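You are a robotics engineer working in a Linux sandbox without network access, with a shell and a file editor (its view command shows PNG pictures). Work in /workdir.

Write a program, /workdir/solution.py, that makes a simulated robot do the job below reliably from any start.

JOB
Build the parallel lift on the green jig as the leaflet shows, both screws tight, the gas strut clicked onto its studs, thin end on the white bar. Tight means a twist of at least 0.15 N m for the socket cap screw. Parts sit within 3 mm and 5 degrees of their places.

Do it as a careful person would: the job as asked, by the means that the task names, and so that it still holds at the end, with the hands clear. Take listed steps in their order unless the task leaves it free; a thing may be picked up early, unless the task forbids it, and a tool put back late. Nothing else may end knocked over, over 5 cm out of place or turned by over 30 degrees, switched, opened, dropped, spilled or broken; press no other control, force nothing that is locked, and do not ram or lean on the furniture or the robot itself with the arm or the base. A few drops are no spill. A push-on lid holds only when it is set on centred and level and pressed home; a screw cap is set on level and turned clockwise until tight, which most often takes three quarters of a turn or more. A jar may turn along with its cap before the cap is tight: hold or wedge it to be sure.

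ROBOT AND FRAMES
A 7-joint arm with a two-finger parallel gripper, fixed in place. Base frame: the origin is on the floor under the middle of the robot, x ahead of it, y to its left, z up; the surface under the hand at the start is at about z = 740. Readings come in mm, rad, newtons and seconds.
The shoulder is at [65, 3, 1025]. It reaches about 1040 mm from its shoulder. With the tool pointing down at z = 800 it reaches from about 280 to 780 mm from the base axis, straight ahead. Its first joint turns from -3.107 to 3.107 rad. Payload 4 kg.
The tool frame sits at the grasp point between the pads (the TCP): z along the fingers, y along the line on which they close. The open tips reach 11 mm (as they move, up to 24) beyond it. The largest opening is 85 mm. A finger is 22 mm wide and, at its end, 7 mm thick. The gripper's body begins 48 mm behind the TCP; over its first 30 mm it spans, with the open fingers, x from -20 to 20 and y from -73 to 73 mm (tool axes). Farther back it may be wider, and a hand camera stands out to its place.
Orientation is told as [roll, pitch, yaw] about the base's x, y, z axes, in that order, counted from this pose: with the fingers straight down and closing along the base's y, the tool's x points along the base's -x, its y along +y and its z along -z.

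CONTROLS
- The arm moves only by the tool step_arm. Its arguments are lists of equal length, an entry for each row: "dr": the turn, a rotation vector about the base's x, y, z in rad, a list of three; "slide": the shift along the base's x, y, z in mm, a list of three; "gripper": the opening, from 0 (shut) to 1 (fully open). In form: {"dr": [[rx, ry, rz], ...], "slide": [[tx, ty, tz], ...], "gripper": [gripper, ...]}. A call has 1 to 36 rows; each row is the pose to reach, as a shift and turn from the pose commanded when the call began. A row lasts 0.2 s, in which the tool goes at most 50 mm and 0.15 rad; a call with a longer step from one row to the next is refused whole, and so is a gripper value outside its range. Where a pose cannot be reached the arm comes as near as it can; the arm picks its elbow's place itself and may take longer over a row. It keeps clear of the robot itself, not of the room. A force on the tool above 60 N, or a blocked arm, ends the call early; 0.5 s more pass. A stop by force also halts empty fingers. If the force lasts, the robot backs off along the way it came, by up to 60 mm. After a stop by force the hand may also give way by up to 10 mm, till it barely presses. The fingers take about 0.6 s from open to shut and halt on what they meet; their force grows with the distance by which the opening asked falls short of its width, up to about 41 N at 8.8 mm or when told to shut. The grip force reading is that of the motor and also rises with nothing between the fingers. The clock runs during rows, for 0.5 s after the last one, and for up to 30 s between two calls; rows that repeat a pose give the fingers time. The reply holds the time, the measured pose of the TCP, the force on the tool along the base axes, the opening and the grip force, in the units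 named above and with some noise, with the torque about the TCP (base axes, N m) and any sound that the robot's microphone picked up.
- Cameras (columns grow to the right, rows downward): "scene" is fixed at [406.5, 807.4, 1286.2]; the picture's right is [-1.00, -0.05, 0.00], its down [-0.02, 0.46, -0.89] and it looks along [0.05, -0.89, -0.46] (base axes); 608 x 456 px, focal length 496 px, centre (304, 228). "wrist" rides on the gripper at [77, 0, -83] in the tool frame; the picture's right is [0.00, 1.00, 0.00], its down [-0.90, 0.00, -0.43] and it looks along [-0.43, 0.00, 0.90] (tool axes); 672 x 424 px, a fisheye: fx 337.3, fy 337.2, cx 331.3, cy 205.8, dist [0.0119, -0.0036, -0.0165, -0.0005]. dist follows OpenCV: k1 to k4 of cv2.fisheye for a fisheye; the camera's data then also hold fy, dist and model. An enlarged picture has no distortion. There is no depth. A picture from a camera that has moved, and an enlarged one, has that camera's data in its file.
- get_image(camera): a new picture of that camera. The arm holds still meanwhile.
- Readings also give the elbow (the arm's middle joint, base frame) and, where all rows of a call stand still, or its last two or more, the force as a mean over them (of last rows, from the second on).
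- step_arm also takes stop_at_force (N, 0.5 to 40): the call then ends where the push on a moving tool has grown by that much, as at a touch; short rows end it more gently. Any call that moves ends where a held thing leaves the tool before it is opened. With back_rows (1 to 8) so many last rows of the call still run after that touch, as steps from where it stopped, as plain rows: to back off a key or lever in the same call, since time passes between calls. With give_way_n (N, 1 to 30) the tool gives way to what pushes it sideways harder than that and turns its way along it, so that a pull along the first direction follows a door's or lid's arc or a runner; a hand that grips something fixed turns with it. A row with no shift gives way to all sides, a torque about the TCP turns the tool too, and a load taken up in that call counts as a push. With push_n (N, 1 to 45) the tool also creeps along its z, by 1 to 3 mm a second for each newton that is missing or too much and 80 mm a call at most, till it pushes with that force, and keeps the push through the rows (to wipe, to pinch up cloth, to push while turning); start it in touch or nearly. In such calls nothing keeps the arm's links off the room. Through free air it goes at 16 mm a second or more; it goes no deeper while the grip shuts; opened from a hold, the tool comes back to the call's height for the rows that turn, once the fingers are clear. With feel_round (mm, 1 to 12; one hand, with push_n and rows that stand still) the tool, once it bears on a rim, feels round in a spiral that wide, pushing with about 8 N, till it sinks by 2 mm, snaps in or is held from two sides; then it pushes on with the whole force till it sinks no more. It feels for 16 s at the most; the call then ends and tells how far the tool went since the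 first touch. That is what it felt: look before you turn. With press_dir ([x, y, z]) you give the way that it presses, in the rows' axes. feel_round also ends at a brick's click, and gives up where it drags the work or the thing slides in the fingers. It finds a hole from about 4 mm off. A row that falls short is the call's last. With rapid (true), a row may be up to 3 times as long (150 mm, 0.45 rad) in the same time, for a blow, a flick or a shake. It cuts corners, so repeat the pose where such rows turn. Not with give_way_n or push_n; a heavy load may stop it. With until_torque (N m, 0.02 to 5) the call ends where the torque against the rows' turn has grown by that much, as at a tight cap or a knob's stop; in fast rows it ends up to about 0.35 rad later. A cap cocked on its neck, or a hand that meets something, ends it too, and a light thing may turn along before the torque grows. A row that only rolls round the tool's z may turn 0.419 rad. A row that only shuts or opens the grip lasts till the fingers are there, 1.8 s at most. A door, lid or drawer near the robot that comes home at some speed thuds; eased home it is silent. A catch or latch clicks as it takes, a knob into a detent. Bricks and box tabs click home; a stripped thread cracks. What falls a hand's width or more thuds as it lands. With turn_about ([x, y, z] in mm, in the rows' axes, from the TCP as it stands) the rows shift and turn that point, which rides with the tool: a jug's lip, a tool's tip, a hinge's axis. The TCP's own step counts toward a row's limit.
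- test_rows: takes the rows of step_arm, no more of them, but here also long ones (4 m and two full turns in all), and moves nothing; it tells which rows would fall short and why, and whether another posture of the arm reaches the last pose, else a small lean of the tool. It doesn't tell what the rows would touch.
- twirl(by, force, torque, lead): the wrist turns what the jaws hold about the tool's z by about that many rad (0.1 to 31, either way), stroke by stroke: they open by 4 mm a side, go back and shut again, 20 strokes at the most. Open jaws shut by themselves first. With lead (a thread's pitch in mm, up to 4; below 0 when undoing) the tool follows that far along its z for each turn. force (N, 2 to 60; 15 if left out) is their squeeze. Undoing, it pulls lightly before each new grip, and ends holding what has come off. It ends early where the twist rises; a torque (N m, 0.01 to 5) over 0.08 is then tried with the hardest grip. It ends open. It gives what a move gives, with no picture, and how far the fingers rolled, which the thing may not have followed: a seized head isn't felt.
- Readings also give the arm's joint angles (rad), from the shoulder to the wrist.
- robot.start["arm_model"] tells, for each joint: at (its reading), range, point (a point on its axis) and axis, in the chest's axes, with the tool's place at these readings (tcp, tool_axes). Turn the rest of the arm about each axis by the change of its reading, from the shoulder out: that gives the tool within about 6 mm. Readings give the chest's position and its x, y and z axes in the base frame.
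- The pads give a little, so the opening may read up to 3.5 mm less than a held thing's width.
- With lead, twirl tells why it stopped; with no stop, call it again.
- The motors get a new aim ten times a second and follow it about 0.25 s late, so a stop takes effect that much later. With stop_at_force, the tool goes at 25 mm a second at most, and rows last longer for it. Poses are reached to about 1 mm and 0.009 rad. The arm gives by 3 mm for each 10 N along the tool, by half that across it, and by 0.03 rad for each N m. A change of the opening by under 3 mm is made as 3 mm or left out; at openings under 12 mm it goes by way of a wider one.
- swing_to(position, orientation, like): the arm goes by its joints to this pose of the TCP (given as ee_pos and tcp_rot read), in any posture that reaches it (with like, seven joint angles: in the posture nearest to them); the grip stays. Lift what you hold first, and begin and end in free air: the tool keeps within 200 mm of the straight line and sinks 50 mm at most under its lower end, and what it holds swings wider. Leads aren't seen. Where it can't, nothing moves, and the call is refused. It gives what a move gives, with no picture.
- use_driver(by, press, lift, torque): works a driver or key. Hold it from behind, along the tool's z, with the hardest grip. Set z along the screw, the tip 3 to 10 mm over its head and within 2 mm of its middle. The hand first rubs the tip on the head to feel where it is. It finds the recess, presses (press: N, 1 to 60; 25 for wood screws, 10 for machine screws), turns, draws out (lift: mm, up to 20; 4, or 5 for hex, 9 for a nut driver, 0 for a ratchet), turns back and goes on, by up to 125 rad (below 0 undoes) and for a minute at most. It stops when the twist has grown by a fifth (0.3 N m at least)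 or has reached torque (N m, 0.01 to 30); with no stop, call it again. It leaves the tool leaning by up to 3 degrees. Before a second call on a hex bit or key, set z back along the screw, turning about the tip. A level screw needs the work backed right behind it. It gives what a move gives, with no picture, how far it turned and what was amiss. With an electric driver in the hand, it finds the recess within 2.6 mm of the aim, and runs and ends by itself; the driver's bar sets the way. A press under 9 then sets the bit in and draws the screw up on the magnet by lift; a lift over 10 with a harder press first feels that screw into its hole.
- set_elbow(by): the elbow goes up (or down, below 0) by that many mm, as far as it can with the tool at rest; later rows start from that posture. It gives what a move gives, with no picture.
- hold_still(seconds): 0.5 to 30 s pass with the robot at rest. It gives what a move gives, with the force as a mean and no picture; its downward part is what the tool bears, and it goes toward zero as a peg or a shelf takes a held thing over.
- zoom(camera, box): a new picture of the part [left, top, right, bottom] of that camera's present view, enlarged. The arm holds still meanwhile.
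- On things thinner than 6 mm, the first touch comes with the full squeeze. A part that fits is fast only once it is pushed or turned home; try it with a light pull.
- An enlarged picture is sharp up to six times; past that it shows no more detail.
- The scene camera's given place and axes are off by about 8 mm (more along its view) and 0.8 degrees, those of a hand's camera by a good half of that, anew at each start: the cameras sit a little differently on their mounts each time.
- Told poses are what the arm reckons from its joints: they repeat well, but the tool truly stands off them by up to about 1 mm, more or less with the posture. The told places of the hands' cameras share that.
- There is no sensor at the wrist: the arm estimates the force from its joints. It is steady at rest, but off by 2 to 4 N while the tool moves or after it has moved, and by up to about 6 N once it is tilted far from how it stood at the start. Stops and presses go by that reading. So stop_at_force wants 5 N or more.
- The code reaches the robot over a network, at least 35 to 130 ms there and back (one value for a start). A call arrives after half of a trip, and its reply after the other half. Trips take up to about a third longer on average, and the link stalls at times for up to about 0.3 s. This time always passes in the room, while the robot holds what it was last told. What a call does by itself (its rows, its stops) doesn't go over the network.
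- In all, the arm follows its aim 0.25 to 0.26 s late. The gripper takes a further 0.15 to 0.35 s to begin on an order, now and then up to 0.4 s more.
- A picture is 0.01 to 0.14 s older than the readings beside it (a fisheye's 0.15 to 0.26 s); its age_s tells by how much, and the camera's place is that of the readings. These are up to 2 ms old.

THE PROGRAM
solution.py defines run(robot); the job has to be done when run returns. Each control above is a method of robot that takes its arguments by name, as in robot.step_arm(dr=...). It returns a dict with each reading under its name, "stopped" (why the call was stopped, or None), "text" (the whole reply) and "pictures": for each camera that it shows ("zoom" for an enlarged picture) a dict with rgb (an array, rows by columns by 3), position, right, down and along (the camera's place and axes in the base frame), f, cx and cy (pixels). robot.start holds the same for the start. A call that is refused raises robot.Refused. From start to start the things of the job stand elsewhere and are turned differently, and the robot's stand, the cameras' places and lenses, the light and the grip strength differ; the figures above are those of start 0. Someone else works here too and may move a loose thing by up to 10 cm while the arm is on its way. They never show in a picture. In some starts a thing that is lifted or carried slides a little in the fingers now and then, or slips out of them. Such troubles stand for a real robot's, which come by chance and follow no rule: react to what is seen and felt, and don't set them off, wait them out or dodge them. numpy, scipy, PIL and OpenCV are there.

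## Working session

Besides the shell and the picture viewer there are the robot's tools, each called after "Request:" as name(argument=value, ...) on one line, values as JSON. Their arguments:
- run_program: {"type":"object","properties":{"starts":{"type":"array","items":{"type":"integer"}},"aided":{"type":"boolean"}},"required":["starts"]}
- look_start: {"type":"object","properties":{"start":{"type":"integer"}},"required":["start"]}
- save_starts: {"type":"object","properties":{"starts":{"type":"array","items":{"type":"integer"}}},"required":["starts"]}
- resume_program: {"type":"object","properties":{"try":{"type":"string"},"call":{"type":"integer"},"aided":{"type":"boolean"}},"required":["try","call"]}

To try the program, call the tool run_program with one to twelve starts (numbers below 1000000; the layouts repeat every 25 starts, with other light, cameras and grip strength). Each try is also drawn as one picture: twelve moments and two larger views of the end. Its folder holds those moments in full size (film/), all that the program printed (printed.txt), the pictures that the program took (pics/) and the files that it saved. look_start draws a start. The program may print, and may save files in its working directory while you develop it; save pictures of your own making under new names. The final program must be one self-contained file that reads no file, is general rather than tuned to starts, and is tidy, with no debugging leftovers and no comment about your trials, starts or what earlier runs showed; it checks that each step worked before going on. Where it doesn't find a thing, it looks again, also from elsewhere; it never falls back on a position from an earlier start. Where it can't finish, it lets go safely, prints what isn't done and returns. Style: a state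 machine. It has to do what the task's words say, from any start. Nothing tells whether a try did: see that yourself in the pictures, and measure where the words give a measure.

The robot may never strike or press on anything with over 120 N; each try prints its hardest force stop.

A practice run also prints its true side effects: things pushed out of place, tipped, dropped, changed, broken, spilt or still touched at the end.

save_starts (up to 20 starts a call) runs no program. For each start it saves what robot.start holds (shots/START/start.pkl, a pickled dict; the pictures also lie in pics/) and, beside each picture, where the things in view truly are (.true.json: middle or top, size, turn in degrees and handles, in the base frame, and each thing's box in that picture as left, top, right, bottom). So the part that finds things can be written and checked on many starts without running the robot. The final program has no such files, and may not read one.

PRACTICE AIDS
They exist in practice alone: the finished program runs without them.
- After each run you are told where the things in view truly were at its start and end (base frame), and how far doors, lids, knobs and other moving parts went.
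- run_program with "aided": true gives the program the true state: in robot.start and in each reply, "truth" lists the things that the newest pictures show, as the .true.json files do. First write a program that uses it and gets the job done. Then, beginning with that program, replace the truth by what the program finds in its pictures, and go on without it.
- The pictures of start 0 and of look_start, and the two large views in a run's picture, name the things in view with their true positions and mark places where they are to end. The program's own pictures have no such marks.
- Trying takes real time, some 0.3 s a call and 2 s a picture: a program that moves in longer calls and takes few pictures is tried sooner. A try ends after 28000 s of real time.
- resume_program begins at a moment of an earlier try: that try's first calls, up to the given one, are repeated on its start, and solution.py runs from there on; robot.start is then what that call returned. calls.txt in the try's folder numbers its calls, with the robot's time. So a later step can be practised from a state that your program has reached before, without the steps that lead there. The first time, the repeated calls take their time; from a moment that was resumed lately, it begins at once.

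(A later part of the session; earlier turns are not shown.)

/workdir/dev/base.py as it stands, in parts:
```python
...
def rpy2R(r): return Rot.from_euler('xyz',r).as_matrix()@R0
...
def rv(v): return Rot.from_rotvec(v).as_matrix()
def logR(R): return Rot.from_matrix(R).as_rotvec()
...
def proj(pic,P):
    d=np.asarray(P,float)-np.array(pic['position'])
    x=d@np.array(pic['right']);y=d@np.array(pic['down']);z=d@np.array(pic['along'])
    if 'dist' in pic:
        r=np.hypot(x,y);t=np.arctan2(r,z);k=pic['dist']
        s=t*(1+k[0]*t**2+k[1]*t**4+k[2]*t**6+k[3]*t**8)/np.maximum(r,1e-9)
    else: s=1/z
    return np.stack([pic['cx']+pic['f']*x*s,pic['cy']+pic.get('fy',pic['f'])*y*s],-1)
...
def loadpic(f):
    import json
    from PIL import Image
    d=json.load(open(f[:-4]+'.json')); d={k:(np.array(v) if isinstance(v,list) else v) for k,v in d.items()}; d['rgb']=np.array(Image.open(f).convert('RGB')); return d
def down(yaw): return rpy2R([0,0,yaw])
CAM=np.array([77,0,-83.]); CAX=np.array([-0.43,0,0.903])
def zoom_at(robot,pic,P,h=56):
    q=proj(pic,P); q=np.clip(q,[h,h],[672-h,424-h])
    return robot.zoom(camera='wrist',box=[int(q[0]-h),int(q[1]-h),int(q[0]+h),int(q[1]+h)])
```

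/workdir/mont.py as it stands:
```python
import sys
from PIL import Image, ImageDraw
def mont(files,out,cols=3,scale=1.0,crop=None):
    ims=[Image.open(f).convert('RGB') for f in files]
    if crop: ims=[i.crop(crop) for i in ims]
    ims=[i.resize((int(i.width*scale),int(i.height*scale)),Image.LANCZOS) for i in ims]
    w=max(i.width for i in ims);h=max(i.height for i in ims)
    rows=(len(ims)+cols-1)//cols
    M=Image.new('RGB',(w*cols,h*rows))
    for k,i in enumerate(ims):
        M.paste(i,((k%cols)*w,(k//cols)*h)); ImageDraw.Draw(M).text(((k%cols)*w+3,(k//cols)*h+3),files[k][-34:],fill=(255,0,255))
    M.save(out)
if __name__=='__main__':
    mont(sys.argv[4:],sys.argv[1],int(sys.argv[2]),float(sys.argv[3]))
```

Request:
run_program(starts=[0])

```text
start 0: the program ran to its end; ended at 47 s after 48 calls; force stops 0; side effects: none; picture: runs/005_start0/film.png
truly, at the start (base frame, mm): ground pivot dowel middle [428.0, 203.0, 769.0], turned -86.0 degrees; flanged bush middle [686.0, -3.0, 753.0], turned -159.0 degrees; ground pivot dowel middle [432.0, 153.0, 769.0], turned -86.0 degrees; flanged bush middle [401.0, 275.0, 753.0], turned 113.0 degrees; ground pivot dowel middle [435.0, 103.0, 769.0], turned -86.0 degrees; flanged bush middle [378.0, -45.0, 753.0], turned -4.0 degrees; ground pivot dowel middle [439.0, 53.0, 769.0], turned -86.0 degrees; flanged bush middle [419.0, -20.0, 753.0], turned 174.0 degrees; plain lift bar middle [418.0, -200.0, 750.0], turned -90.0 degrees; studded lift bar middle [696.0, 156.0, 760.0], turned 54.0 degrees; lift side plate middle [572.0, -500.0, 760.0], turned -14.0 degrees; lift side plate middle [642.0, -518.0, 760.0], turned -14.0 degrees; socket cap screw middle [380.0, -375.0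, 745.0], turned 148.0 degrees; socket cap screw middle [436.0, -399.0, 745.0], turned -163.0 degrees; short gas strut middle [612.0, -373.0, 749.0], turned 0.0 degrees; pin and bush board middle [461.0, 130.0, 747.0], turned -86.0 degrees
truly, at the end (base frame, mm): ground pivot dowel middle [428.0, 203.0, 769.0], turned -86.0 degrees; flanged bush middle [686.0, -3.0, 753.0], turned -159.0 degrees; ground pivot dowel middle [432.0, 153.0, 769.0], turned -86.0 degrees; flanged bush middle [401.0, 275.0, 753.0], turned 113.0 degrees; ground pivot dowel middle [435.0, 103.0, 769.0], turned -86.0 degrees; flanged bush middle [378.0, -45.0, 753.0], turned -4.0 degrees; ground pivot dowel middle [439.0, 53.0, 769.0], turned -86.0 degrees; flanged bush middle [419.0, -20.0, 753.0], turned 174.0 degrees; plain lift bar middle [418.0, -200.0, 750.0], turned -90.0 degrees; studded lift bar middle [696.0, 156.0, 760.0], turned 54.0 degrees; lift side plate middle [572.0, -500.0, 760.0], turned -14.0 degrees; lift side plate middle [642.0, -518.0, 760.0], turned -14.0 degrees; socket cap screw middle [380.0, -375.0, 745.0], turned 148.0 degrees; socket cap screw middle [436.0, -399.0, 745.0], turned -163.0 degrees; short gas strut middle [612.0, -373.0, 749.0], turned 0.0 degrees; t-handle hex key middle [429.0, -601.0, 795.0], turned -99.0 degrees
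clock: 7.3
ee_pos: [449.9, -99.8, 1099.9]
tcp_rot: [0.005, 0.004, -3.14]
wrist_force: [-1.0, -1.2, 0.7]
ft_torque: [0.25, 0.04, -0.01]
width: 85.2
finger_force: 0.0
joint angles: [-0.358, 0.215, -0.136, 1.443, 0.033, 1.48, 0.223]
elbow: [141.9, -36.2, 1435.9]
chest position: [-0.0, -0.1, 1024.8]
chest axes: [[1.0, 0.0, 0.0], [0.0, 1.0, 0.0], [0.0, 0.0, 1.0]]
[595, -192, 760] 330 3.141592653589793 [-0.3  0.  -0.2] [0.002 0.002 0.004] [-0.351, 0.857, -0.11, 0.771, 0.082, 1.518, 0.278] None
[595, -192, 760] 330 1.7707963267948965 [ 0.1 -0.2  0.5] [ 0.004 -0.001  0.004] [-0.367, 0.77, 0.176, 0.939, -0.127, 1.442, -0.857] None
[595, -192, 760] 330 4.5123889803846895 [-0.2 -0.6  0.4] [-0.002  0.005 -0.002] [-0.456, 0.705, -0.459, 1.133, 0.3, 1.368, 1.4] None
[595, -192, 760] 330 3.141592653589793 [-0.1 -0.3 -0.5] [ 0.     0.002 -0.002] [-0.356, 0.857, -0.127, 0.773, 0.096, 1.517, 0.265] None
[640, -70, 770] 230 3.141592653589793 [-0.2  0.4 -0.3] [-0.     0.002  0.   ] [-0.175, 0.834, -0.124, 1.08, 0.098, 1.232, 0.058] None
[550, -315, 770] 230 3.141592653589793 [ 0.1  0.  -0.3] [-0.     0.002  0.   ] [-0.62, 0.824, -0.143, 1.105, 0.112, 1.222, 0.483] None
[612, -373, 749] 240 3.141592653589793 [-0.1 -0.3  0.1] [-0.     0.002  0.   ] [-0.604, 1.107, -0.122, 0.541, 0.11, 1.501, 0.539] None
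[607, -509, 760] 260 3.141592653589793 [ -3.   90.1 -19.2] [-0.002 -0.003 -0.002] [-0.63, 1.311, -0.084, 0.042, 0.082, 1.785, 0.625] None
[408, -387, 745] 230 3.141592653589793 [ -3.5  89.7 -19.2] [-0.002 -0.003  0.   ] [-0.763, 0.607, -0.115, 1.703, 0.087, 0.831, 0.607] None
[400, -32, 753] 230 3.141592653589793 [ -3.6  90.1 -19.4] [ 0.    -0.003  0.   ] [0.054, 0.408, -0.136, 2.056, 0.089, 0.679, -0.248] None
[433, 128, 780] 260 3.141592653589793 [ -3.2  90.7 -19.3] [-0.    -0.003 -0.002] [0.391, 0.496, -0.152, 1.667, 0.089, 0.983, -0.574] None
[696, 156, 760] 330 3.141592653589793 [-45.4  85.3 -25.4] [ 0.    -0.005  0.   ] [0.351, 1.23, -0.079, 0.04, 0.08, 1.866, -0.354] None
[418, -200, 750] 330 3.141592653589793 [-45.2  85.8 -25.5] [-0.    -0.007 -0.   ] [-0.353, 0.319, -0.07, 1.843, 0.023, 0.972, 0.274] None
[430, -560, 790] 330 3.141592653589793 [-45.4  85.6 -25.5] [-0.    -0.007 -0.   ] [-0.876, 0.791, 0.033, 0.88, -0.03, 1.466, 0.902] None
```

```bash
cd /workdir; ls runs/005_start0/pics/*.png | xargs -n1 basename | tr '\n' ' '; cd runs/005_start0/pics; python3 ../../../mont.py /tmp/a.png 2 1 003_wrist.png 019_wrist.png 020_zoom.png 021_zoom.png
```

```text
000_scene.png 000_wrist.png 004_wrist.png 005_zoom.png 006_zoom.png 009_wrist.png 010_zoom.png 011_zoom.png 014_wrist.png 015_zoom.png 016_zoom.png 018_wrist.png 019_zoom.png 020_zoom.png 023_wrist.png 024_zoom.png 025_zoom.png 027_wrist.png 028_zoom.png 030_wrist.png 031_zoom.png 034_wrist.png 035_zoom.png 037_wrist.png 038_zoom.png 041_wrist.png 042_zoom.png 044_wrist.png 045_zoom.png 048_wrist.png 049_zoom.png 051_wrist.png 052_zoom.png 055_wrist.png 056_zoom.png Traceback (most recent call last):
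  File "/workdir/runs/005_start0/pics/../../../mont.py", line 14, in <module>
    mont(sys.argv[4:],sys.argv[1],int(sys.argv[2]),float(sys.argv[3]))
    ~~~~^^^^^^^^^^^^^^^^^^^^^^^^^^^^^^^^^^^^^^^^^^^^^^^^^^^^^^^^^^^^^^
  File "/workdir/runs/005_start0/pics/../../../mont.py", line 4, in mont
    ims=[Image.open(f).convert('RGB') for f in files]
         ~~~~~~~~~~^^^
    fp = builtins.open(filename, "rb")
FileNotFoundError: [Errno 2] No such file or directory: '003_wrist.png'
```

View /tmp/a.png

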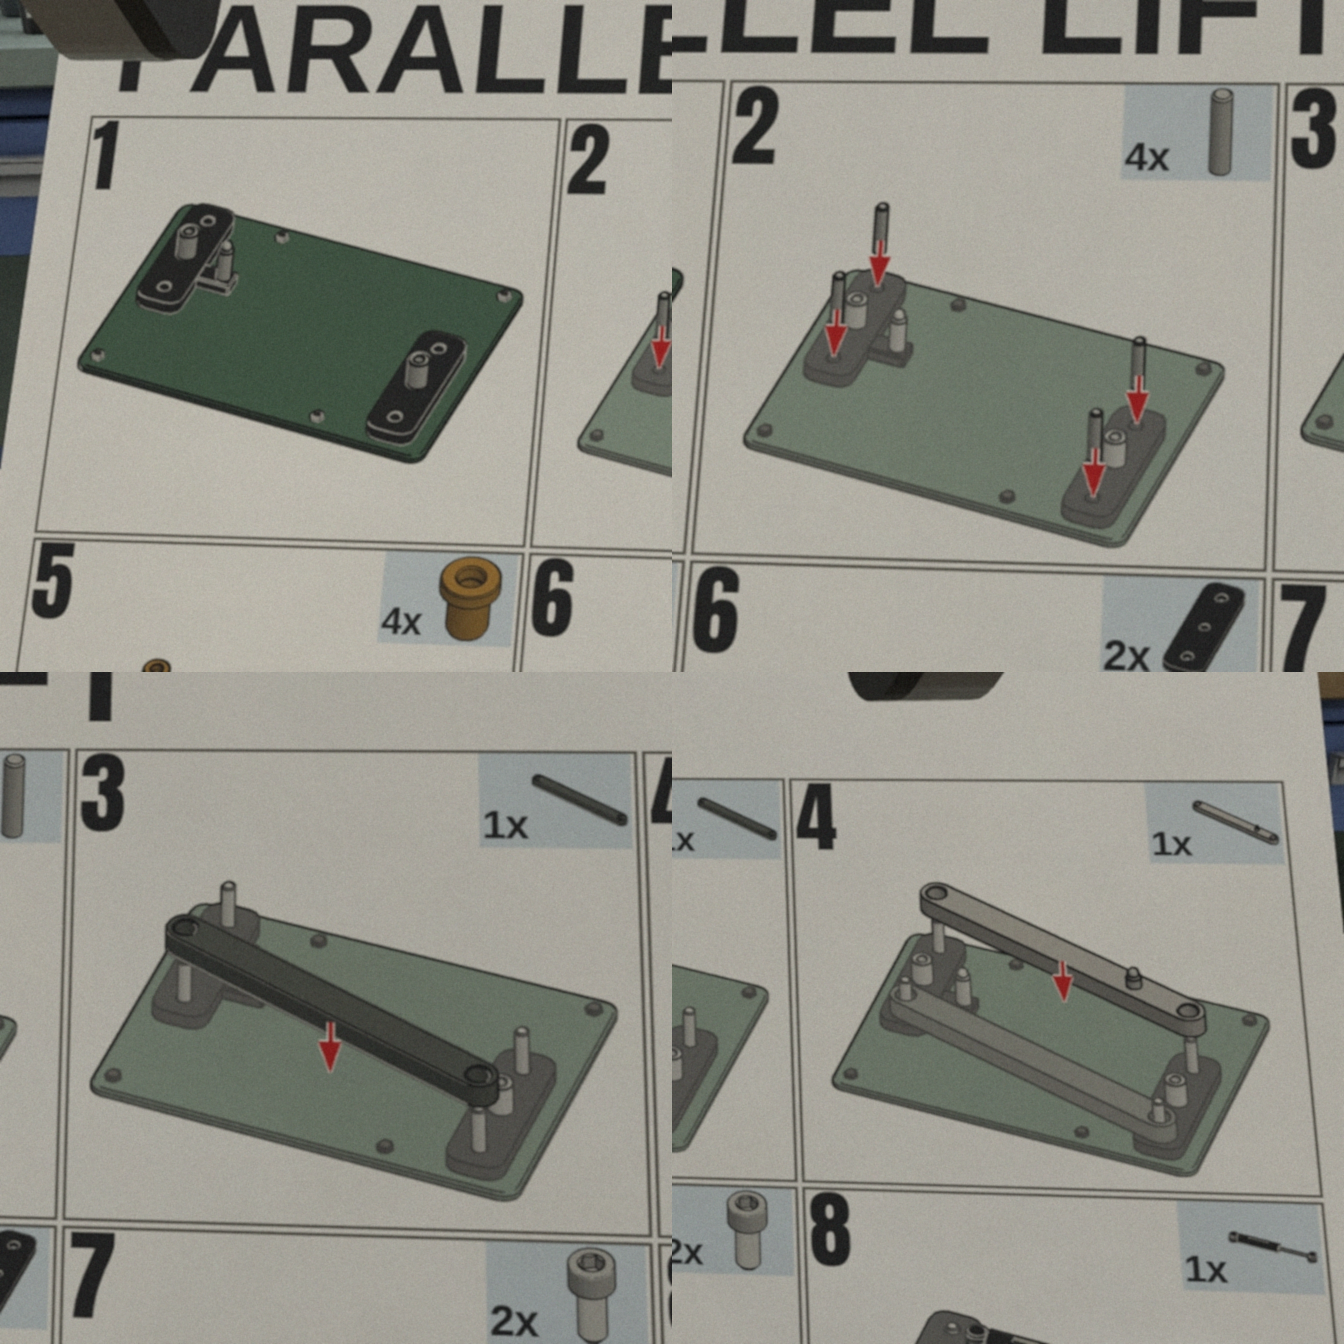

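```bash
cd /workdir/runs/005_start0/pics; python3 ../../../mont.py /tmp/a.png 2 1 004_wrist.png 028_zoom.png 024_zoom.png 025_zoom.png; python3 ../../../mont.py /tmp/b.png 2 1 031_zoom.png 035_zoom.png 037_wrist.png 045_zoom.png
```

```text
(no output)
```

View /tmp/a.png

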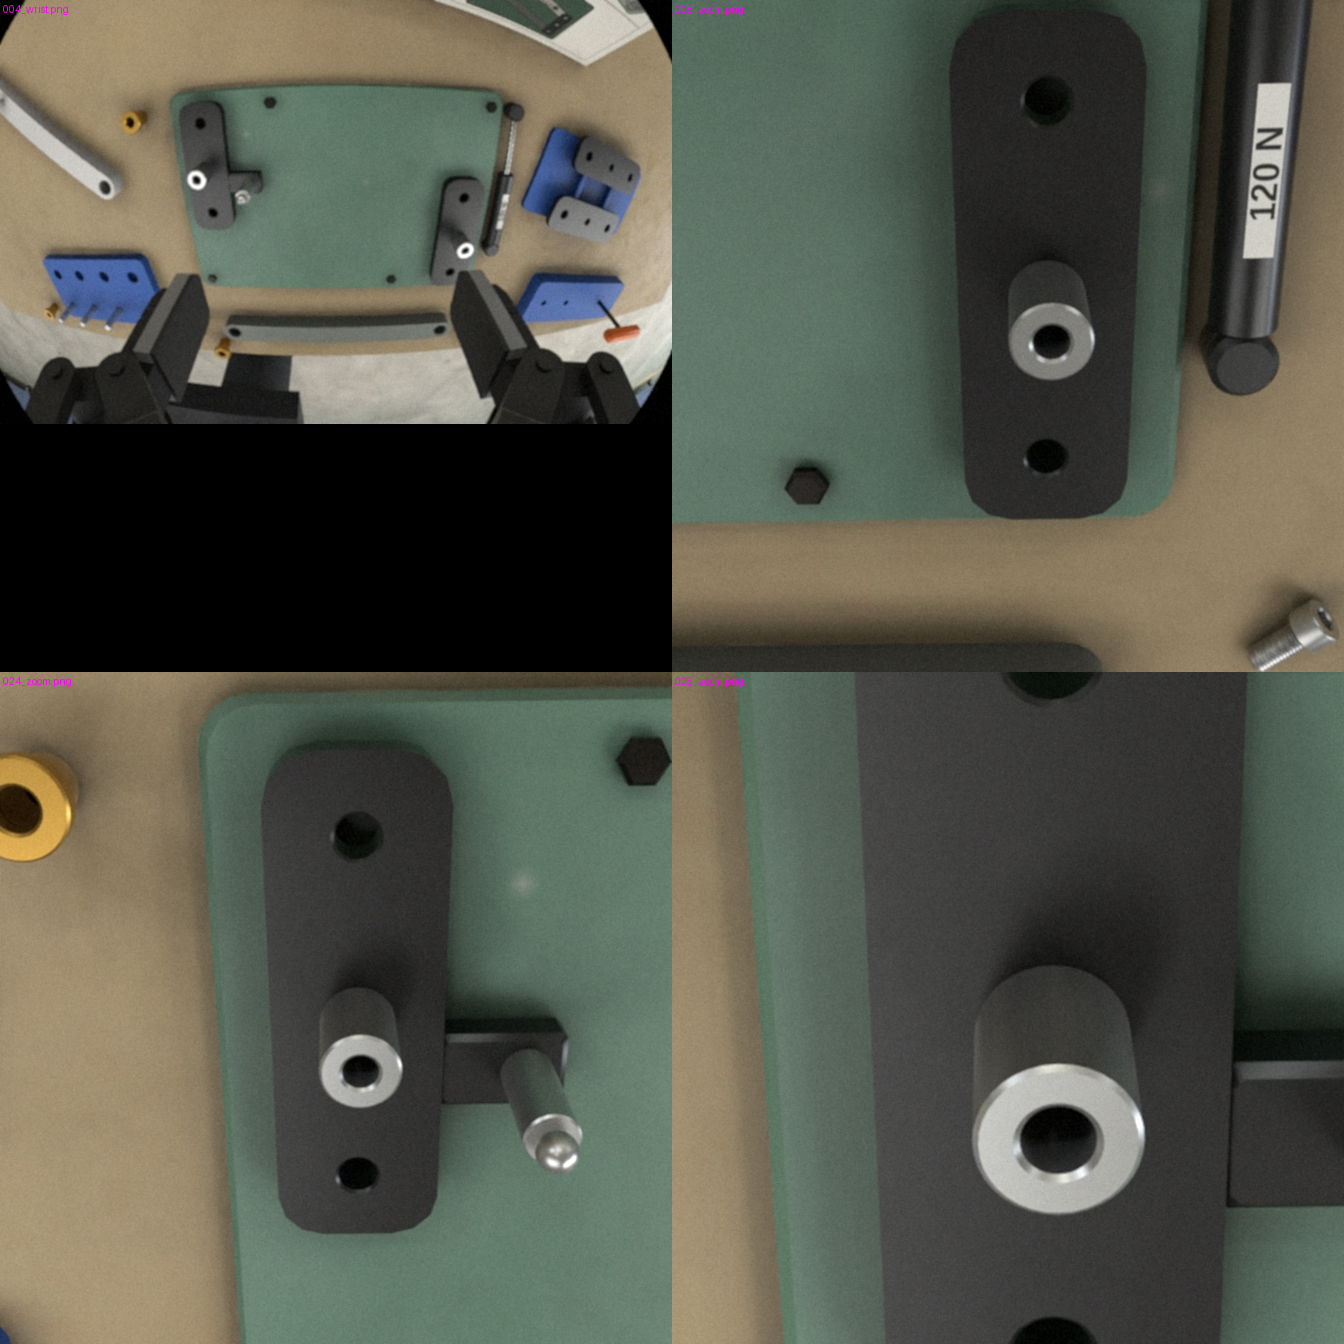

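View /tmp/b.png

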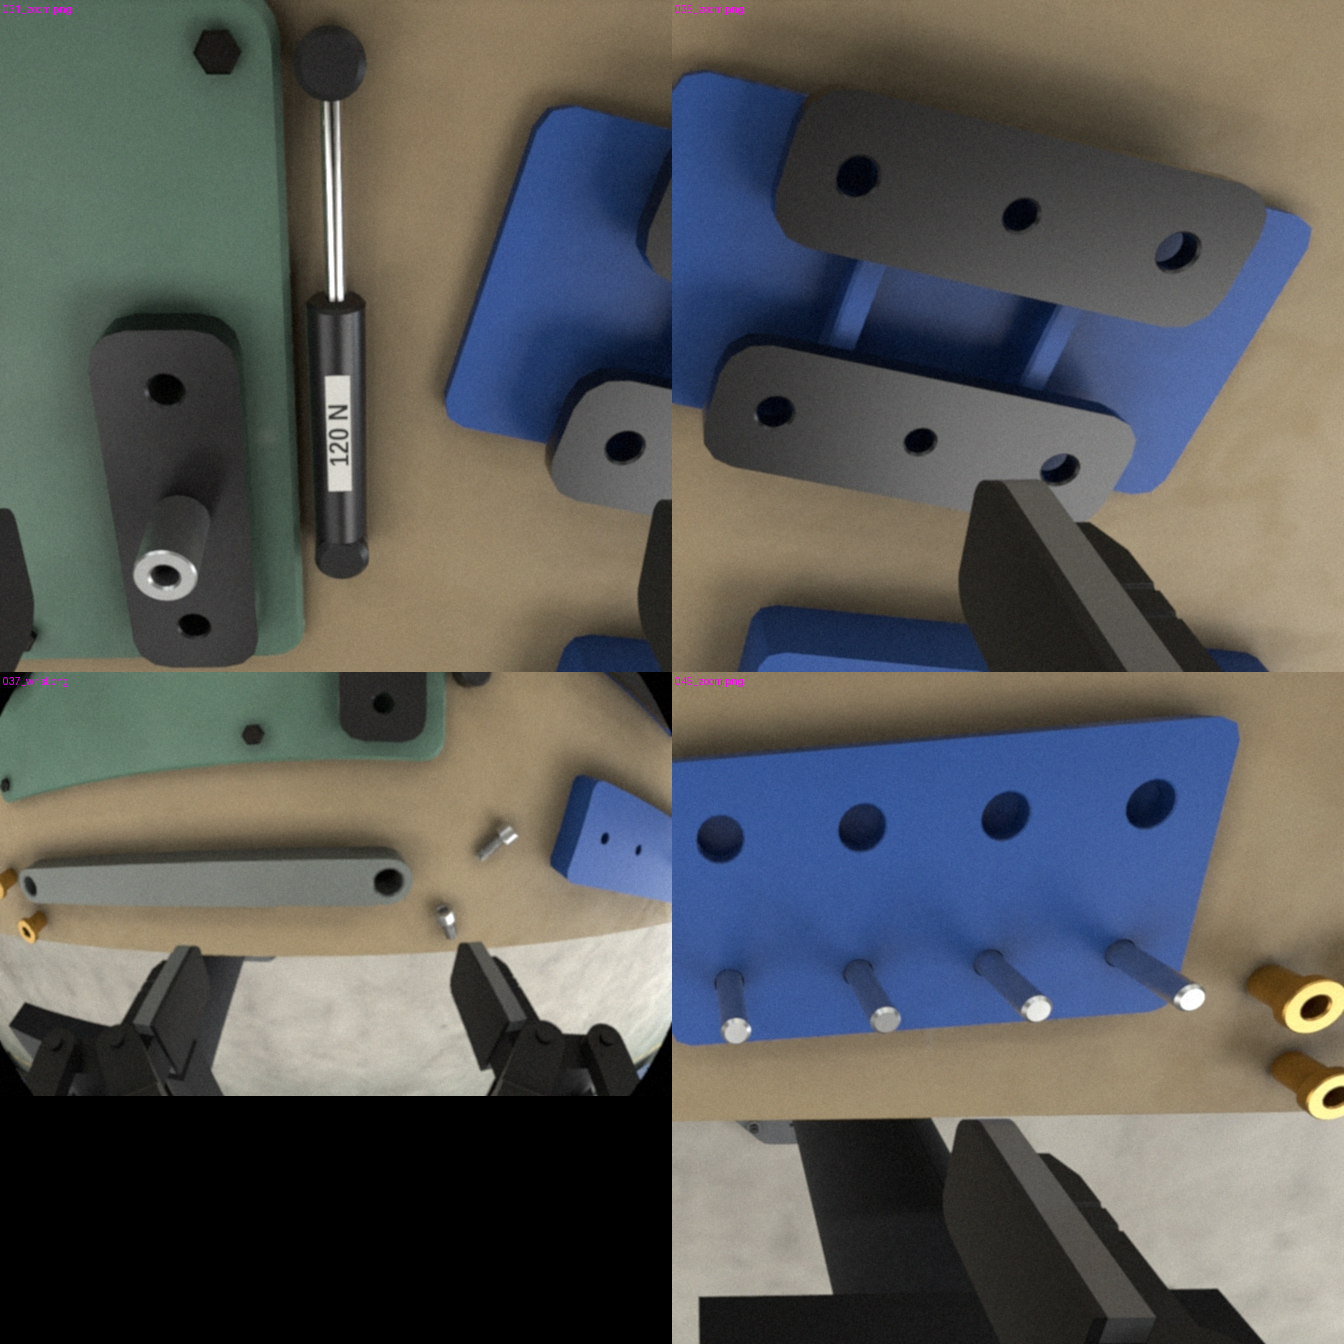

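```bash
cd /workdir; cat > dev/meas.py <<'E'
import sys; sys.path.insert(0,'/workdir/dev')
from base import *
from scipy.optimize import least_squares
from scipy import ndimage as ndi
np.set_printoptions(precision=2,suppress=True,linewidth=170)
def rect(pic,c,half,res):
    g=np.arange(-half,half+1e-6,res); X,Y=np.meshgrid(g,g)
    uv=proj(pic,np.stack([c[0]+X,c[1]+Y,np.full_like(X,c[2])],-1)).astype(np.float32)-0.5
    return cv2.remap(pic['rgb'],uv[...,0],uv[...,1],cv2.INTER_CUBIC).astype(np.float32),g
def circle(pic,c,r,sign,search=8,res=0.15,band=1.0):
    im,g=rect(pic,c,r+search+2,res); L=cv2.GaussianBlur(np.log(im.mean(2)+8),(0,0),1.5)
    gy,gx=np.gradient(L); n=int((r+1)/res); k=np.arange(-n,n+1)*res; X,Y=np.meshgrid(k,k); Rr=np.hypot(X,Y)+1e-9; w=np.exp(-((Rr-r)/0.4)**2)
    m=np.hypot(gx,gy); s=1/(m+np.percentile(m,90))
    S=sign*(cv2.filter2D(gx*s,-1,w*X/Rr)+cv2.filter2D(gy*s,-1,w*Y/Rr)); X,Y=np.meshgrid(g,g); S[np.hypot(X,Y)>search]=-9
    j,i=np.unravel_index(S.argmax(),S.shape); p=np.array([g[i],g[j]]); a=np.linspace(0,2*np.pi,90,endpoint=False); U=np.c_[np.cos(a),np.sin(a)]
    for it in range(2):
        t=np.arange(-band,band,0.03); Q=p+U[:,None]*(r+t)[None,:,None]; v=ndi.map_coordinates(L,[(Q[...,1]-g[0])/res,(Q[...,0]-g[0])/res],order=3)
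        e=t[(sign*np.gradient(v,axis=1)).argmax(1)]
        f=least_squares(lambda x:U@x[:2]+x[2]-e,[0,0,0],loss='cauchy',f_scale=.1); p=p+f.x[:2]; r+=f.x[2]
    return np.array([c[0]+p[0],c[1]+p[1],c[2]]),r,np.median(abs(f.fun))
def corr(pic,x):
    M=np.c_[pic['right'],pic['down'],pic['along']]; q=dict(pic); q['position']=pic['position']+M@x[:3]; M=M@rv(x[3:6]/1000); q['right'],q['down'],q['along']=M.T; return q
if __name__=='__main__':
    F={'Rf':([604.8,-331.4,758],5.5,1),'Rn':([512.5,-331.4,758],5.5,1),'Rp':([557.1,-330,783],9,-1),'Ln':([585.5,-81,758],5.5,1),'Lf':([680.5,-74,758],5.5,1),'Lp':([634.5,-75.8,783],9,-1)}
    N=list(F); P=np.array([F[n][0] for n in N],float); x=np.zeros(6)
    pics=[loadpic(f'runs/005_start0/pics/{i:03d}_zoom.png') for i in (5,6,10,11,15,16,19,20,24,28,31)]
    for it in range(3):
        O=[]
        for k,p in enumerate(pics):
            q=corr(p,x)
            for j,n in enumerate(N):
                uv=proj(q,P[j])
                if min(uv)<40 or max(uv)>632: continue
                c,r,e=circle(q,P[j],F[n][1],F[n][2],search=[12,4,2][it]); O.append((k,j,proj(q,c),r,e))
        def res(v):
            out=[]
            for k,j,uv,r,e in O:
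                q=corr(pics[k],v[:6]); X=v[6:].reshape(-1,3)[j]; out+=list((proj(q,X)-uv)*((X-q['position'])@q['along'])/q['f'])
            return np.r_[out,v[:6]*0.01]
        f=least_squares(res,np.r_[x,P.ravel()],loss='soft_l1',f_scale=.3); x=f.x[:6]; P=f.x[6:].reshape(-1,3)
    print(x);print(P)
    for o,e in zip(O,f.fun[:-6].reshape(-1,2)): print(o[0],N[o[1]],round(o[3],2),round(o[4],2),e)
    print(np.linalg.norm(P[:,None,:2]-P[None,:,:2],axis=2))
    print(np.sqrt(np.diag(np.linalg.inv(f.jac.T@f.jac)))*0.15)
E
python3 dev/meas.py
```

```text
[ 0.87  4.74 -0.74  2.87  1.72 13.83]
[[ 602.38 -324.99  770.82]
 [ 512.36 -324.87  771.06]
 [ 557.31 -324.85  796.99]
 [ 588.58  -76.42  771.03]
 [ 678.54  -76.62  770.6 ]
 [ 633.51  -76.34  796.5 ]]
0 Ln 4.9 0.1 [-0.03 -0.02]
0 Lf 5.09 0.09 [-0.01 -0.16]
0 Lp 9.06 0.1 [-0.   -0.15]
1 Rf 4.94 0.08 [ 0.22 -0.27]
1 Rn 4.71 0.08 [ 0.31 -0.23]
1 Rp 9.12 0.12 [ 0.21 -0.15]
2 Ln 4.81 0.09 [-0.14  0.15]
2 Lf 4.81 0.07 [-0.2  -0.13]
2 Lp 8.93 0.18 [-0.11  0.09]
3 Rf 4.8 0.08 [0.39 0.14]
3 Rn 5.06 0.06 [-0.01  0.03]
3 Rp 9.12 0.04 [-0.05  0.02]
4 Ln 5.23 0.16 [-0.84 -0.08]
4 Lf 5.3 0.15 [ 0.02 -0.24]
4 Lp 9.21 0.05 [-0.31  0.08]
5 Rf 4.79 0.07 [0.14 0.05]
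5 Rn 4.8 0.1 [0.   0.02]
5 Rp 9.31 0.07 [0.06 0.01]
6 Ln 5.45 0.16 [ 0.17 -0.25]
6 Lf 5.1 0.08 [0.08 0.21]
6 Lp 9.05 0.08 [0.   0.13]
7 Rf 4.91 0.06 [-0.17  0.14]
7 Rn 4.77 0.09 [-0.23  0.13]
7 Rp 9.12 0.14 [-0.26  0.2 ]
8 Ln 4.93 0.07 [0.18 0.03]
8 Lf 5.3 0.13 [0.05 0.28]
8 Lp 9.11 0.04 [ 0.04 -0.15]
9 Rf 5.03 0.1 [-0.04 -0.01]
9 Rn 4.92 0.04 [-0.06  0.1 ]
9 Rp 9.11 0.02 [-0.06  0.09]
10 Rf 4.93 0.07 [ 0.03 -0.07]
10 Rn 4.7 0.11 [ 0.05 -0.04]
10 Rp 9.19 0.09 [ 0.1  -0.03]
[[  0.    90.02  45.07 248.94 259.78 250.59]
 [ 90.02   0.    44.95 259.87 298.73 276.49]
 [ 45.07  44.95   0.   250.39 276.25 259.93]
 [248.94 259.87 250.39   0.    89.96  44.93]
 [259.78 298.73 276.25  89.96   0.    45.03]
 [250.59 276.49 259.93  44.93  45.03   0.  ]]
[ 0.21  5.95 12.43  0.59  0.67  0.5   0.12  0.09 13.8   0.15  0.09 13.81  0.13  0.09 13.8   0.15  0.11 13.8   0.11  0.12 13.81  0.12  0.1  13.8 ]
```

```bash
cd /workdir; cat > dev/arm2.py <<'E'
np.set_printoptions(precision=2,suppress=True,linewidth=170)
def split(R):
    z=R[:,2]; ax=np.cross([0,0,-1.],z); s=np.linalg.norm(ax); t=ax/max(s,1e-12)*np.arctan2(s,-z[2])
    x=(rv(-t)@R)[:,0]; return np.arctan2(x[1],x[0]),t
def orient(h,t=(0,0,0)): return rv(t)@down(h+np.pi)
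def wrap(a): return (a+np.pi)%(2*np.pi)-np.pi
class Arm2:
    def __init__(s,robot):
        s.r=robot; s.take(robot.start); s.g=min(1,robot.start['width']/85)
    def take(s,o):
        s.o=o; s.p=np.array(o['ee_pos']); s.R=rpy2R(o['tcp_rot']); s.F=np.array(o['wrist_force']); return o
    def say(s,t=''):
        o=s.o; extra=[l for l in o['text'].split('\n') if l.split(':')[0] not in('clock','ee_pos','tcp_rot','wrist_force','ft_torque','width','finger_force','joint angles','elbow','chest position','chest axes')]
        print(t,s.p,o['tcp_rot'],'F',s.F,o['ft_torque'],'w',o['width'],o['finger_force'],o['stopped'],extra)
    def rows(s,S,D=None,**kw):
        D=[[0,0,0]]*len(S) if D is None else D
        return s.take(s.r.step_arm(dr=[list(map(float,d)) for d in D],slide=[list(map(float,d)) for d in S],gripper=[s.g]*len(S),**kw))
    def go(s,p,R=None,w=None,fine=0,v=45,**kw):
        p=np.array(p,float); R=s.R if R is None else R
        if w is not None: s.g=w/85
        az=lambda q: np.arctan2(q[1],q[0]-60)
        h0,t0=split(s.R); h1,t1=split(R); h0=az(s.p)+wrap(h0-az(s.p)); h1=az(p)+wrap(h1-az(p)); p0=s.p.copy()
        n=max(1,int(np.ceil(max(np.linalg.norm(p-p0)/v,(abs(h1-h0)+np.linalg.norm(t1-t0))/0.135))))
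        L=[(p0+(p-p0)*f,orient(h0+(h1-h0)*f,t0+(t1-t0)*f)) for f in np.arange(1,n+1)/n]
        for i in range(0,n,35):
            C=L[i:i+35]; C=C+C[-1:]
            o=s.rows([a-s.p for a,b in C],[logR(b@s.R.T) for a,b in C],**kw)
            if o['stopped']: return o
        for i in range(fine):
            o=s.rows([p-s.p]*2,[logR(R@s.R.T)]*2)
        return o
    def slide(s,d,v=45,**kw):
        d=np.array(d,float); n=max(1,int(np.ceil(np.linalg.norm(d)/v))); return s.rows([d*(i+1)/n for i in range(n)],**kw)
    def grip(s,w,n=2):
        s.g=w/85; return s.rows([[0,0,0]]*n)
    def home(s):
        return s.take(s.r.swing_to(position=[450,0,1100],orientation=[0,0,3.14],like=[0,0.3,0,1.5,0,1.3,0]))
def zoom_scene(robot,P,h=50):
    q=proj(robot.start['pictures']['scene'],P); q=np.clip(q,[h,h*.75],[608-h,456-h*.75])
    return robot.zoom(camera='scene',box=[int(q[0]-h),int(q[1]-h*.75),int(q[0]+h),int(q[1]+h*.75)])
def zoom_wrist(A,P,h=56):
    R=A.R; pic=dict(A.r.start['pictures']['wrist']); pic.update(position=A.p+R@CAM,right=R[:,1],down=R@[-.903,0,-.43],along=R@CAX)
    return zoom_at(A.r,pic,P,h)
E
cat dev/base.py dev/arm2.py > solution.py; cat >> solution.py <<'E'
def run(robot):
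    A=Arm2(robot); A.home()
    def view(T,d,h,t,hs=()):
        R=orient(h,t); p=np.array(T)-d*(R@CAX)-R@CAM
        A.go(p,R); print(T,A.p-p,A.o['joint angles'])
        for P,hh in hs: zoom_wrist(A,P,hh)
    L=[633,-85,780];Rr=[557,-325,780]
    for h,t in ((0,[0,-.45,0]),(0,[0,-.9,0]),(1.3,[.3,0,0]),(1.3,[.8,0,0]),(-1.5,[-.7,0,0]),(2.6,[0,-.3,0])):
        view(L,250,h,t,[(L,110)])
    view(Rr,250,0,[0,-.45,0],[(Rr,110)])
    view([595,-200,760],420,0,[0,-.45,0],[([595,-200,760],150)])
    for T,d,h in (([696,156,760],380,150),([735,210,770],230,80),([418,-200,750],380,150),([612,-373,749],280,120),([607,-509,760],280,110),([408,-387,745],230,70),([400,-32,753],230,70),([433,128,780],300,120),([430,-560,790],330,140)):
        view(T,d,0,[0,-.45,0],[(T,h)])
    A.go([560,-200,950],orient(0))
    A.go([560,-200,850],orient(0),w=0); A.say('over jig')
    for k in range(3):
        A.go([560,-200,850],orient(0)); A.say('fine')
    A.go([560,-200,810],orient(0)); A.slide([0,0,-60],v=3,stop_at_force=6); A.say('touch'); A.take(robot.hold_still(seconds=1)); A.say('still')
    A.slide([0,0,-3]); A.say('more'); A.slide([0,0,-3]); A.say('more')
    A.slide([0,0,30]);A.say('up')
    for w in (20,40,85):
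        A.grip(w); A.slide([0,0,-60],v=4,stop_at_force=6); A.say('touch %d'%w); A.slide([0,0,25])
    A.go([560,-200,900],orient(0),w=0);A.go([560,30,900],orient(0),w=0);A.go([560,30,790],orient(0),w=0);A.slide([0,0,-40],v=3,stop_at_force=6); A.say('table')
    A.go([560,30,900],orient(0));A.go([500,300,950],orient(np.pi/2))
    for w in (10,30,85):
        A.grip(w); A.say('w'); zoom_scene(robot,A.p+[0,0,40],100); robot.get_image(camera='wrist')
    A.go([500,300,950],orient(0)); zoom_scene(robot,A.p+[0,0,60],130)
E
```

```text
(no output)
```

Request:
run_program(starts=[0])

```text
start 0: the program ran to its end; ended at 116 s after 73 calls; force stops 0; side effects: none; picture: runs/006_start0/film.png
truly, at the start (base frame, mm): ground pivot dowel middle [428.0, 203.0, 769.0], turned -86.0 degrees; flanged bush middle [686.0, -3.0, 753.0], turned -159.0 degrees; ground pivot dowel middle [432.0, 153.0, 769.0], turned -86.0 degrees; flanged bush middle [401.0, 275.0, 753.0], turned 113.0 degrees; ground pivot dowel middle [435.0, 103.0, 769.0], turned -86.0 degrees; flanged bush middle [378.0, -45.0, 753.0], turned -4.0 degrees; ground pivot dowel middle [439.0, 53.0, 769.0], turned -86.0 degrees; flanged bush middle [419.0, -20.0, 753.0], turned 174.0 degrees; plain lift bar middle [418.0, -200.0, 750.0], turned -90.0 degrees; studded lift bar middle [696.0, 156.0, 760.0], turned 54.0 degrees; lift side plate middle [572.0, -500.0, 760.0], turned -14.0 degrees; lift side plate middle [642.0, -518.0, 760.0], turned -14.0 degrees; socket cap screw middle [380.0, -375.0, 745.0], turned 148.0 degrees; socket cap screw middle [436.0, -399.0, 745.0], turned -163.0 degrees; short gas strut middle [612.0, -373.0, 749.0], turned 0.0 degrees; pin and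 bush board middle [461.0, 130.0, 747.0], turned -86.0 degrees
truly, at the end (base frame, mm): ground pivot dowel middle [428.0, 203.0, 769.0], turned -86.0 degrees; flanged bush middle [686.0, -3.0, 753.0], turned -159.0 degrees; ground pivot dowel middle [432.0, 153.0, 769.0], turned -86.0 degrees; flanged bush middle [401.0, 275.0, 753.0], turned 113.0 degrees; ground pivot dowel middle [435.0, 103.0, 769.0], turned -86.0 degrees; flanged bush middle [378.0, -45.0, 753.0], turned -4.0 degrees; ground pivot dowel middle [439.0, 53.0, 769.0], turned -86.0 degrees; flanged bush middle [419.0, -20.0, 753.0], turned 174.0 degrees; plain lift bar middle [418.0, -200.0, 750.0], turned -90.0 degrees; studded lift bar middle [651.0, 194.0, 760.0], turned 53.0 degrees; lift side plate middle [572.0, -500.0, 760.0], turned -14.0 degrees; socket cap screw middle [380.0, -375.0, 745.0], turned 148.0 degrees; socket cap screw middle [436.0, -399.0, 745.0], turned -163.0 degrees; pin and bush board middle [461.0, 130.0, 747.0], turned -86.0 degrees
out the tool's z of: [4.189, -3.491]"]
touch 20 [ 560.5 -199.3  772.2] [0.003, -0.003, -3.14] F [-4.3 -0.7  1.2] [0.23, -0.44, -0.08] w 19.9 0.1 stopped in row 8: the force on the tool changed by as much as was asked; the commanded pose now lies on the row's line, as far along as the tool got ["joints allow a turn about the tool's z of: [4.189, -3.491]", "stopped in row 8: the force on the tool changed by as much as was asked; the commanded pose now lies on the row's line, as far along as the tool got"]
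touch 40 [ 560.  -200.   770.7] [0.003, -0.002, -3.14] F [-3.2 -1.2  2.1] [0.35, -0.42, -0.06] w 40.1 0.3 stopped in row 9: the force on the tool changed by as much as was asked; the commanded pose now lies on the row's line, as far along as the tool got ["joints allow a turn about the tool's z of: [4.189, -3.491]", "stopped in row 9: the force on the tool changed by as much as was asked; the commanded pose now lies on the row's line, as far along as the tool got"]
touch 85 [ 560.2 -199.8  759.1] [0.003, 0.0, -3.14] F [-2.1 -1.5  1.6] [0.23, -0.21, 0.01] w 85.2 0.0 stopped in row 11: the force on the tool changed by as much as was asked; the commanded pose now lies on the row's line, as far along as the tool got ["joints allow a turn about the tool's z of: [4.189, -3.491]", "stopped in row 11: the force on the tool changed by as much as was asked; the commanded pose now lies on the row's line, as far along as the tool got"]
table [560.5  29.5 764.1] [0.0, 0.0, 3.137] F [-1.9 -2.4  1.4] [0.41, -0.12, -0.12] w 0.0 31.1 stopped in row 12: the force on the tool changed by as much as was asked; the commanded pose now lies on the row's line, as far along as the tool got ["joints allow a turn about the tool's z of: [3.84, -4.014]", "stopped in row 12: the force on the tool changed by as much as was asked; the commanded pose now lies on the row's line, as far along as the tool got"]
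w [499.5 299.5 949.2] [0.0, -0.002, -1.576] F [-0.9 -1.4  0.3] [0.19, 0.03, -0.06] w 10.1 0.1 None ['mean force: [-0.96, -1.56, 0.33]', "joints allow a turn about the tool's z of: [4.712, -2.793]"]
w [499.5 299.5 949.2] [0.0, -0.004, -1.576] F [-0.9 -1.5  0.3] [0.19, 0.04, -0.05] w 30.0 0.0 None ['mean force: [-0.93, -1.43, 0.25]', "joints allow a turn about the tool's z of: [4.712, -2.793]"]
w [499.5 299.5 949.2] [0.0, -0.004, -1.576] F [-0.9 -1.4  0.2] [0.19, 0.04, -0.06] w 85.2 0.1 None ['mean force: [-0.9, -1.42, 0.26]', "joints allow a turn about the tool's z of: [4.712, -2.793]"]
```

```bash
cd /workdir; sed -e 's/"joints allow.*\]"//; s/stopped in row \([0-9]*\): the force.*/STOP \1/' runs/006_start0/printed.txt | cut -c1-170; cd runs/006_start0/pics; ls *.png | tr '\n' ' '; Z=($(ls *zoom.png)); python3 ../../../mont.py /tmp/a.png 4 0.7 ${Z[@]:5:12};  python3 ../../../mont.py /tmp/b.png 2 1 ${Z[@]:17:4}
```

```text
[633, -85, 780] [ 0.53  0.1  -0.41] [-0.223, 0.435, -0.019, 1.852, -0.192, 0.428, 0.363]
[633, -85, 780] [-0.54  0.2  -0.43] [-0.871, 0.634, -0.707, 2.47, -0.068, -0.703, 0.522]
[633, -85, 780] [0.24 0.61 0.04] [-0.595, 0.932, -0.71, 1.004, 0.264, 1.389, 1.36]
[633, -85, 780] [-0.56 -0.87  0.36] [-0.766, 1.293, -0.838, 0.559, 0.045, 1.747, 1.63]
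[633, -85, 780] [0.74 0.41 0.32] [0.478, 0.897, 0.361, 1.18, 0.414, 1.292, -1.873]
[633, -85, 780] [-0.75 -0.72  0.15] [-0.784, 0.63, -0.937, 1.808, 0.763, 0.74, 2.098]
[557, -325, 780] [-0.07  0.6  -0.41] [-1.101, 0.581, -0.485, 1.677, -0.065, 0.599, 0.777]
[595, -200, 760] [0.68 0.5  1.07] [-0.848, 0.309, -0.469, 1.539, -0.056, 0.916, 0.45]
[696, 156, 760] [-0.65 -0.2  -0.62] [0.105, 0.494, -0.349, 1.389, 0.426, 0.892, -0.581]
[735, 210, 770] [-0.08 -0.5  -0.3 ] [0.257, 0.749, -0.241, 1.398, 0.569, 0.654, -0.791]
[418, -200, 750] [0.65 0.2  0.88] [-1.372, 0.007, -0.546, 2.042, -0.447, 0.833, 1.087]
[612, -373, 749] [ 0.1  -0.2  -0.91] [-1.004, 0.712, -0.407, 1.408, -0.045, 0.719, 0.759]
[607, -509, 760] [-0.9   0.    0.29] [-1.084, 0.932, -0.394, 0.909, -0.035, 1.047, 0.904]
[408, -387, 745] [-0.08  0.3   0.9 ] [-1.525, 0.632, -0.571, 1.861, -0.141, 0.513, 1.196]
[400, -32, 753] [  2.52 -66.4   -2.2 ] [-1.203, 0.267, -0.798, 2.531, -0.428, 0.019, 0.888]
[433, 128, 780] [0.61 0.4  0.99] [-0.274, 0.009, -0.824, 2.231, 0.457, 0.56, -0.894]
[430, -560, 790] [-0.63 -0.6  -1.02] [-1.059, 0.754, 0.394, 0.984, -0.719, 1.381, 1.459]
over jig [ 560.  -200.1  849.4] [-0.003, 0.002, 3.141] F [-1.8 -1.2  1.4] [0.18, -0.13, -0.07] w 0.0 29.0 None []
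fine [ 560.9 -200.   850.8] [-0.003, 0.002, 3.141] F [-1.5 -2.   0.9] [0.33, -0.07, -0.04] w 0.0 29.6 None []
fine [ 559.7 -199.9  849.6] [0.005, 0.002, 3.141] F [-1.3 -2.1  0.3] [0.34, -0.12, -0.11] w 0.0 29.1 None []
fine [ 559.8 -200.5  850.4] [-0.004, 0.002, 3.14] F [-2.6 -1.2  0.2] [0.19, -0.31, -0.14] w 0.0 29.8 None []
touch [ 560.  -200.   772.1] [0.003, -0.004, -3.142] F [-3.4 -0.9  1.4] [0.19, -0.31, 0.09] w 0.0 29.1 STOP 15
still [ 560.1 -199.9  772.1] [0.003, -0.004, -3.142] F [-3.1 -1.2  1. ] [0.2, -0.32, 0.08] w 0.0 28.9 None ['mean force: [-3.18, -1.13, 1.15]']
more [ 560.  -199.9  772.1] [0.003, -0.002, -3.141] F [-5.1 -0.2  6.4] [0.2, -0.34, 0.09] w 0.0 29.1 None []
more [ 560.  -199.9  772. ] [0.002, -0.002, -3.141] F [-7.   0.4 11.6] [0.24, -0.29, 0.1] w 0.0 29.0 None []
up [ 559.7 -199.   795.8] [0.003, -0.003, -3.14] F [-1.1 -2.2 -0.4] [0.37, -0.04, -0.11] w 0.0 29.6 None []
touch 20 [ 560.5 -199.3  772.2] [0.003, -0.003, -3.14] F [-4.3 -0.7  1.2] [0.23, -0.44, -0.08] w 19.9 0.1 STOP 8
touch 40 [ 560.  -200.   770.7] [0.003, -0.002, -3.14] F [-3.2 -1.2  2.1] [0.35, -0.42, -0.06] w 40.1 0.3 STOP 9
touch 85 [ 560.2 -199.8  759.1] [0.003, 0.0, -3.14] F [-2.1 -1.5  1.6] [0.23, -0.21, 0.01] w 85.2 0.0 STOP 11
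table [560.5  29.5 764.1] [0.0, 0.0, 3.137] F [-1.9 -2.4  1.4] [0.41, -0.12, -0.12] w 0.0 31.1 STOP 12
w [499.5 299.5 949.2] [0.0, -0.002, -1.576] F [-0.9 -1.4  0.3] [0.19, 0.03, -0.06] w 10.1 0.1 None ['mean force: [-0.96, -1.56, 0.33]', ]
w [499.5 299.5 949.2] [0.0, -0.004, -1.576] F [-0.9 -1.5  0.3] [0.19, 0.04, -0.05] w 30.0 0.0 None ['mean force: [-0.93, -1.43, 0.25]', ]
w [499.5 299.5 949.2] [0.0, -0.004, -1.576] F [-0.9 -1.4  0.2] [0.19, 0.04, -0.06] w 85.2 0.1 None ['mean force: [-0.9, -1.42, 0.26]', ]
000_scene.png 000_wrist.png 004_zoom.png 006_zoom.png 009_zoom.png 011_zoom.png 014_zoom.png 018_zoom.png 021_zoom.png 023_zoom.png 025_zoom.png 028_zoom.png 030_zoom.png 033_zoom.png 035_zoom.png 037_zoom.png 040_zoom.png 042_zoom.png 045_zoom.png 080_zoom.png 081_wrist.png 083_zoom.png 084_wrist.png 086_zoom.png 087_wrist.png 090_zoom.png 
```

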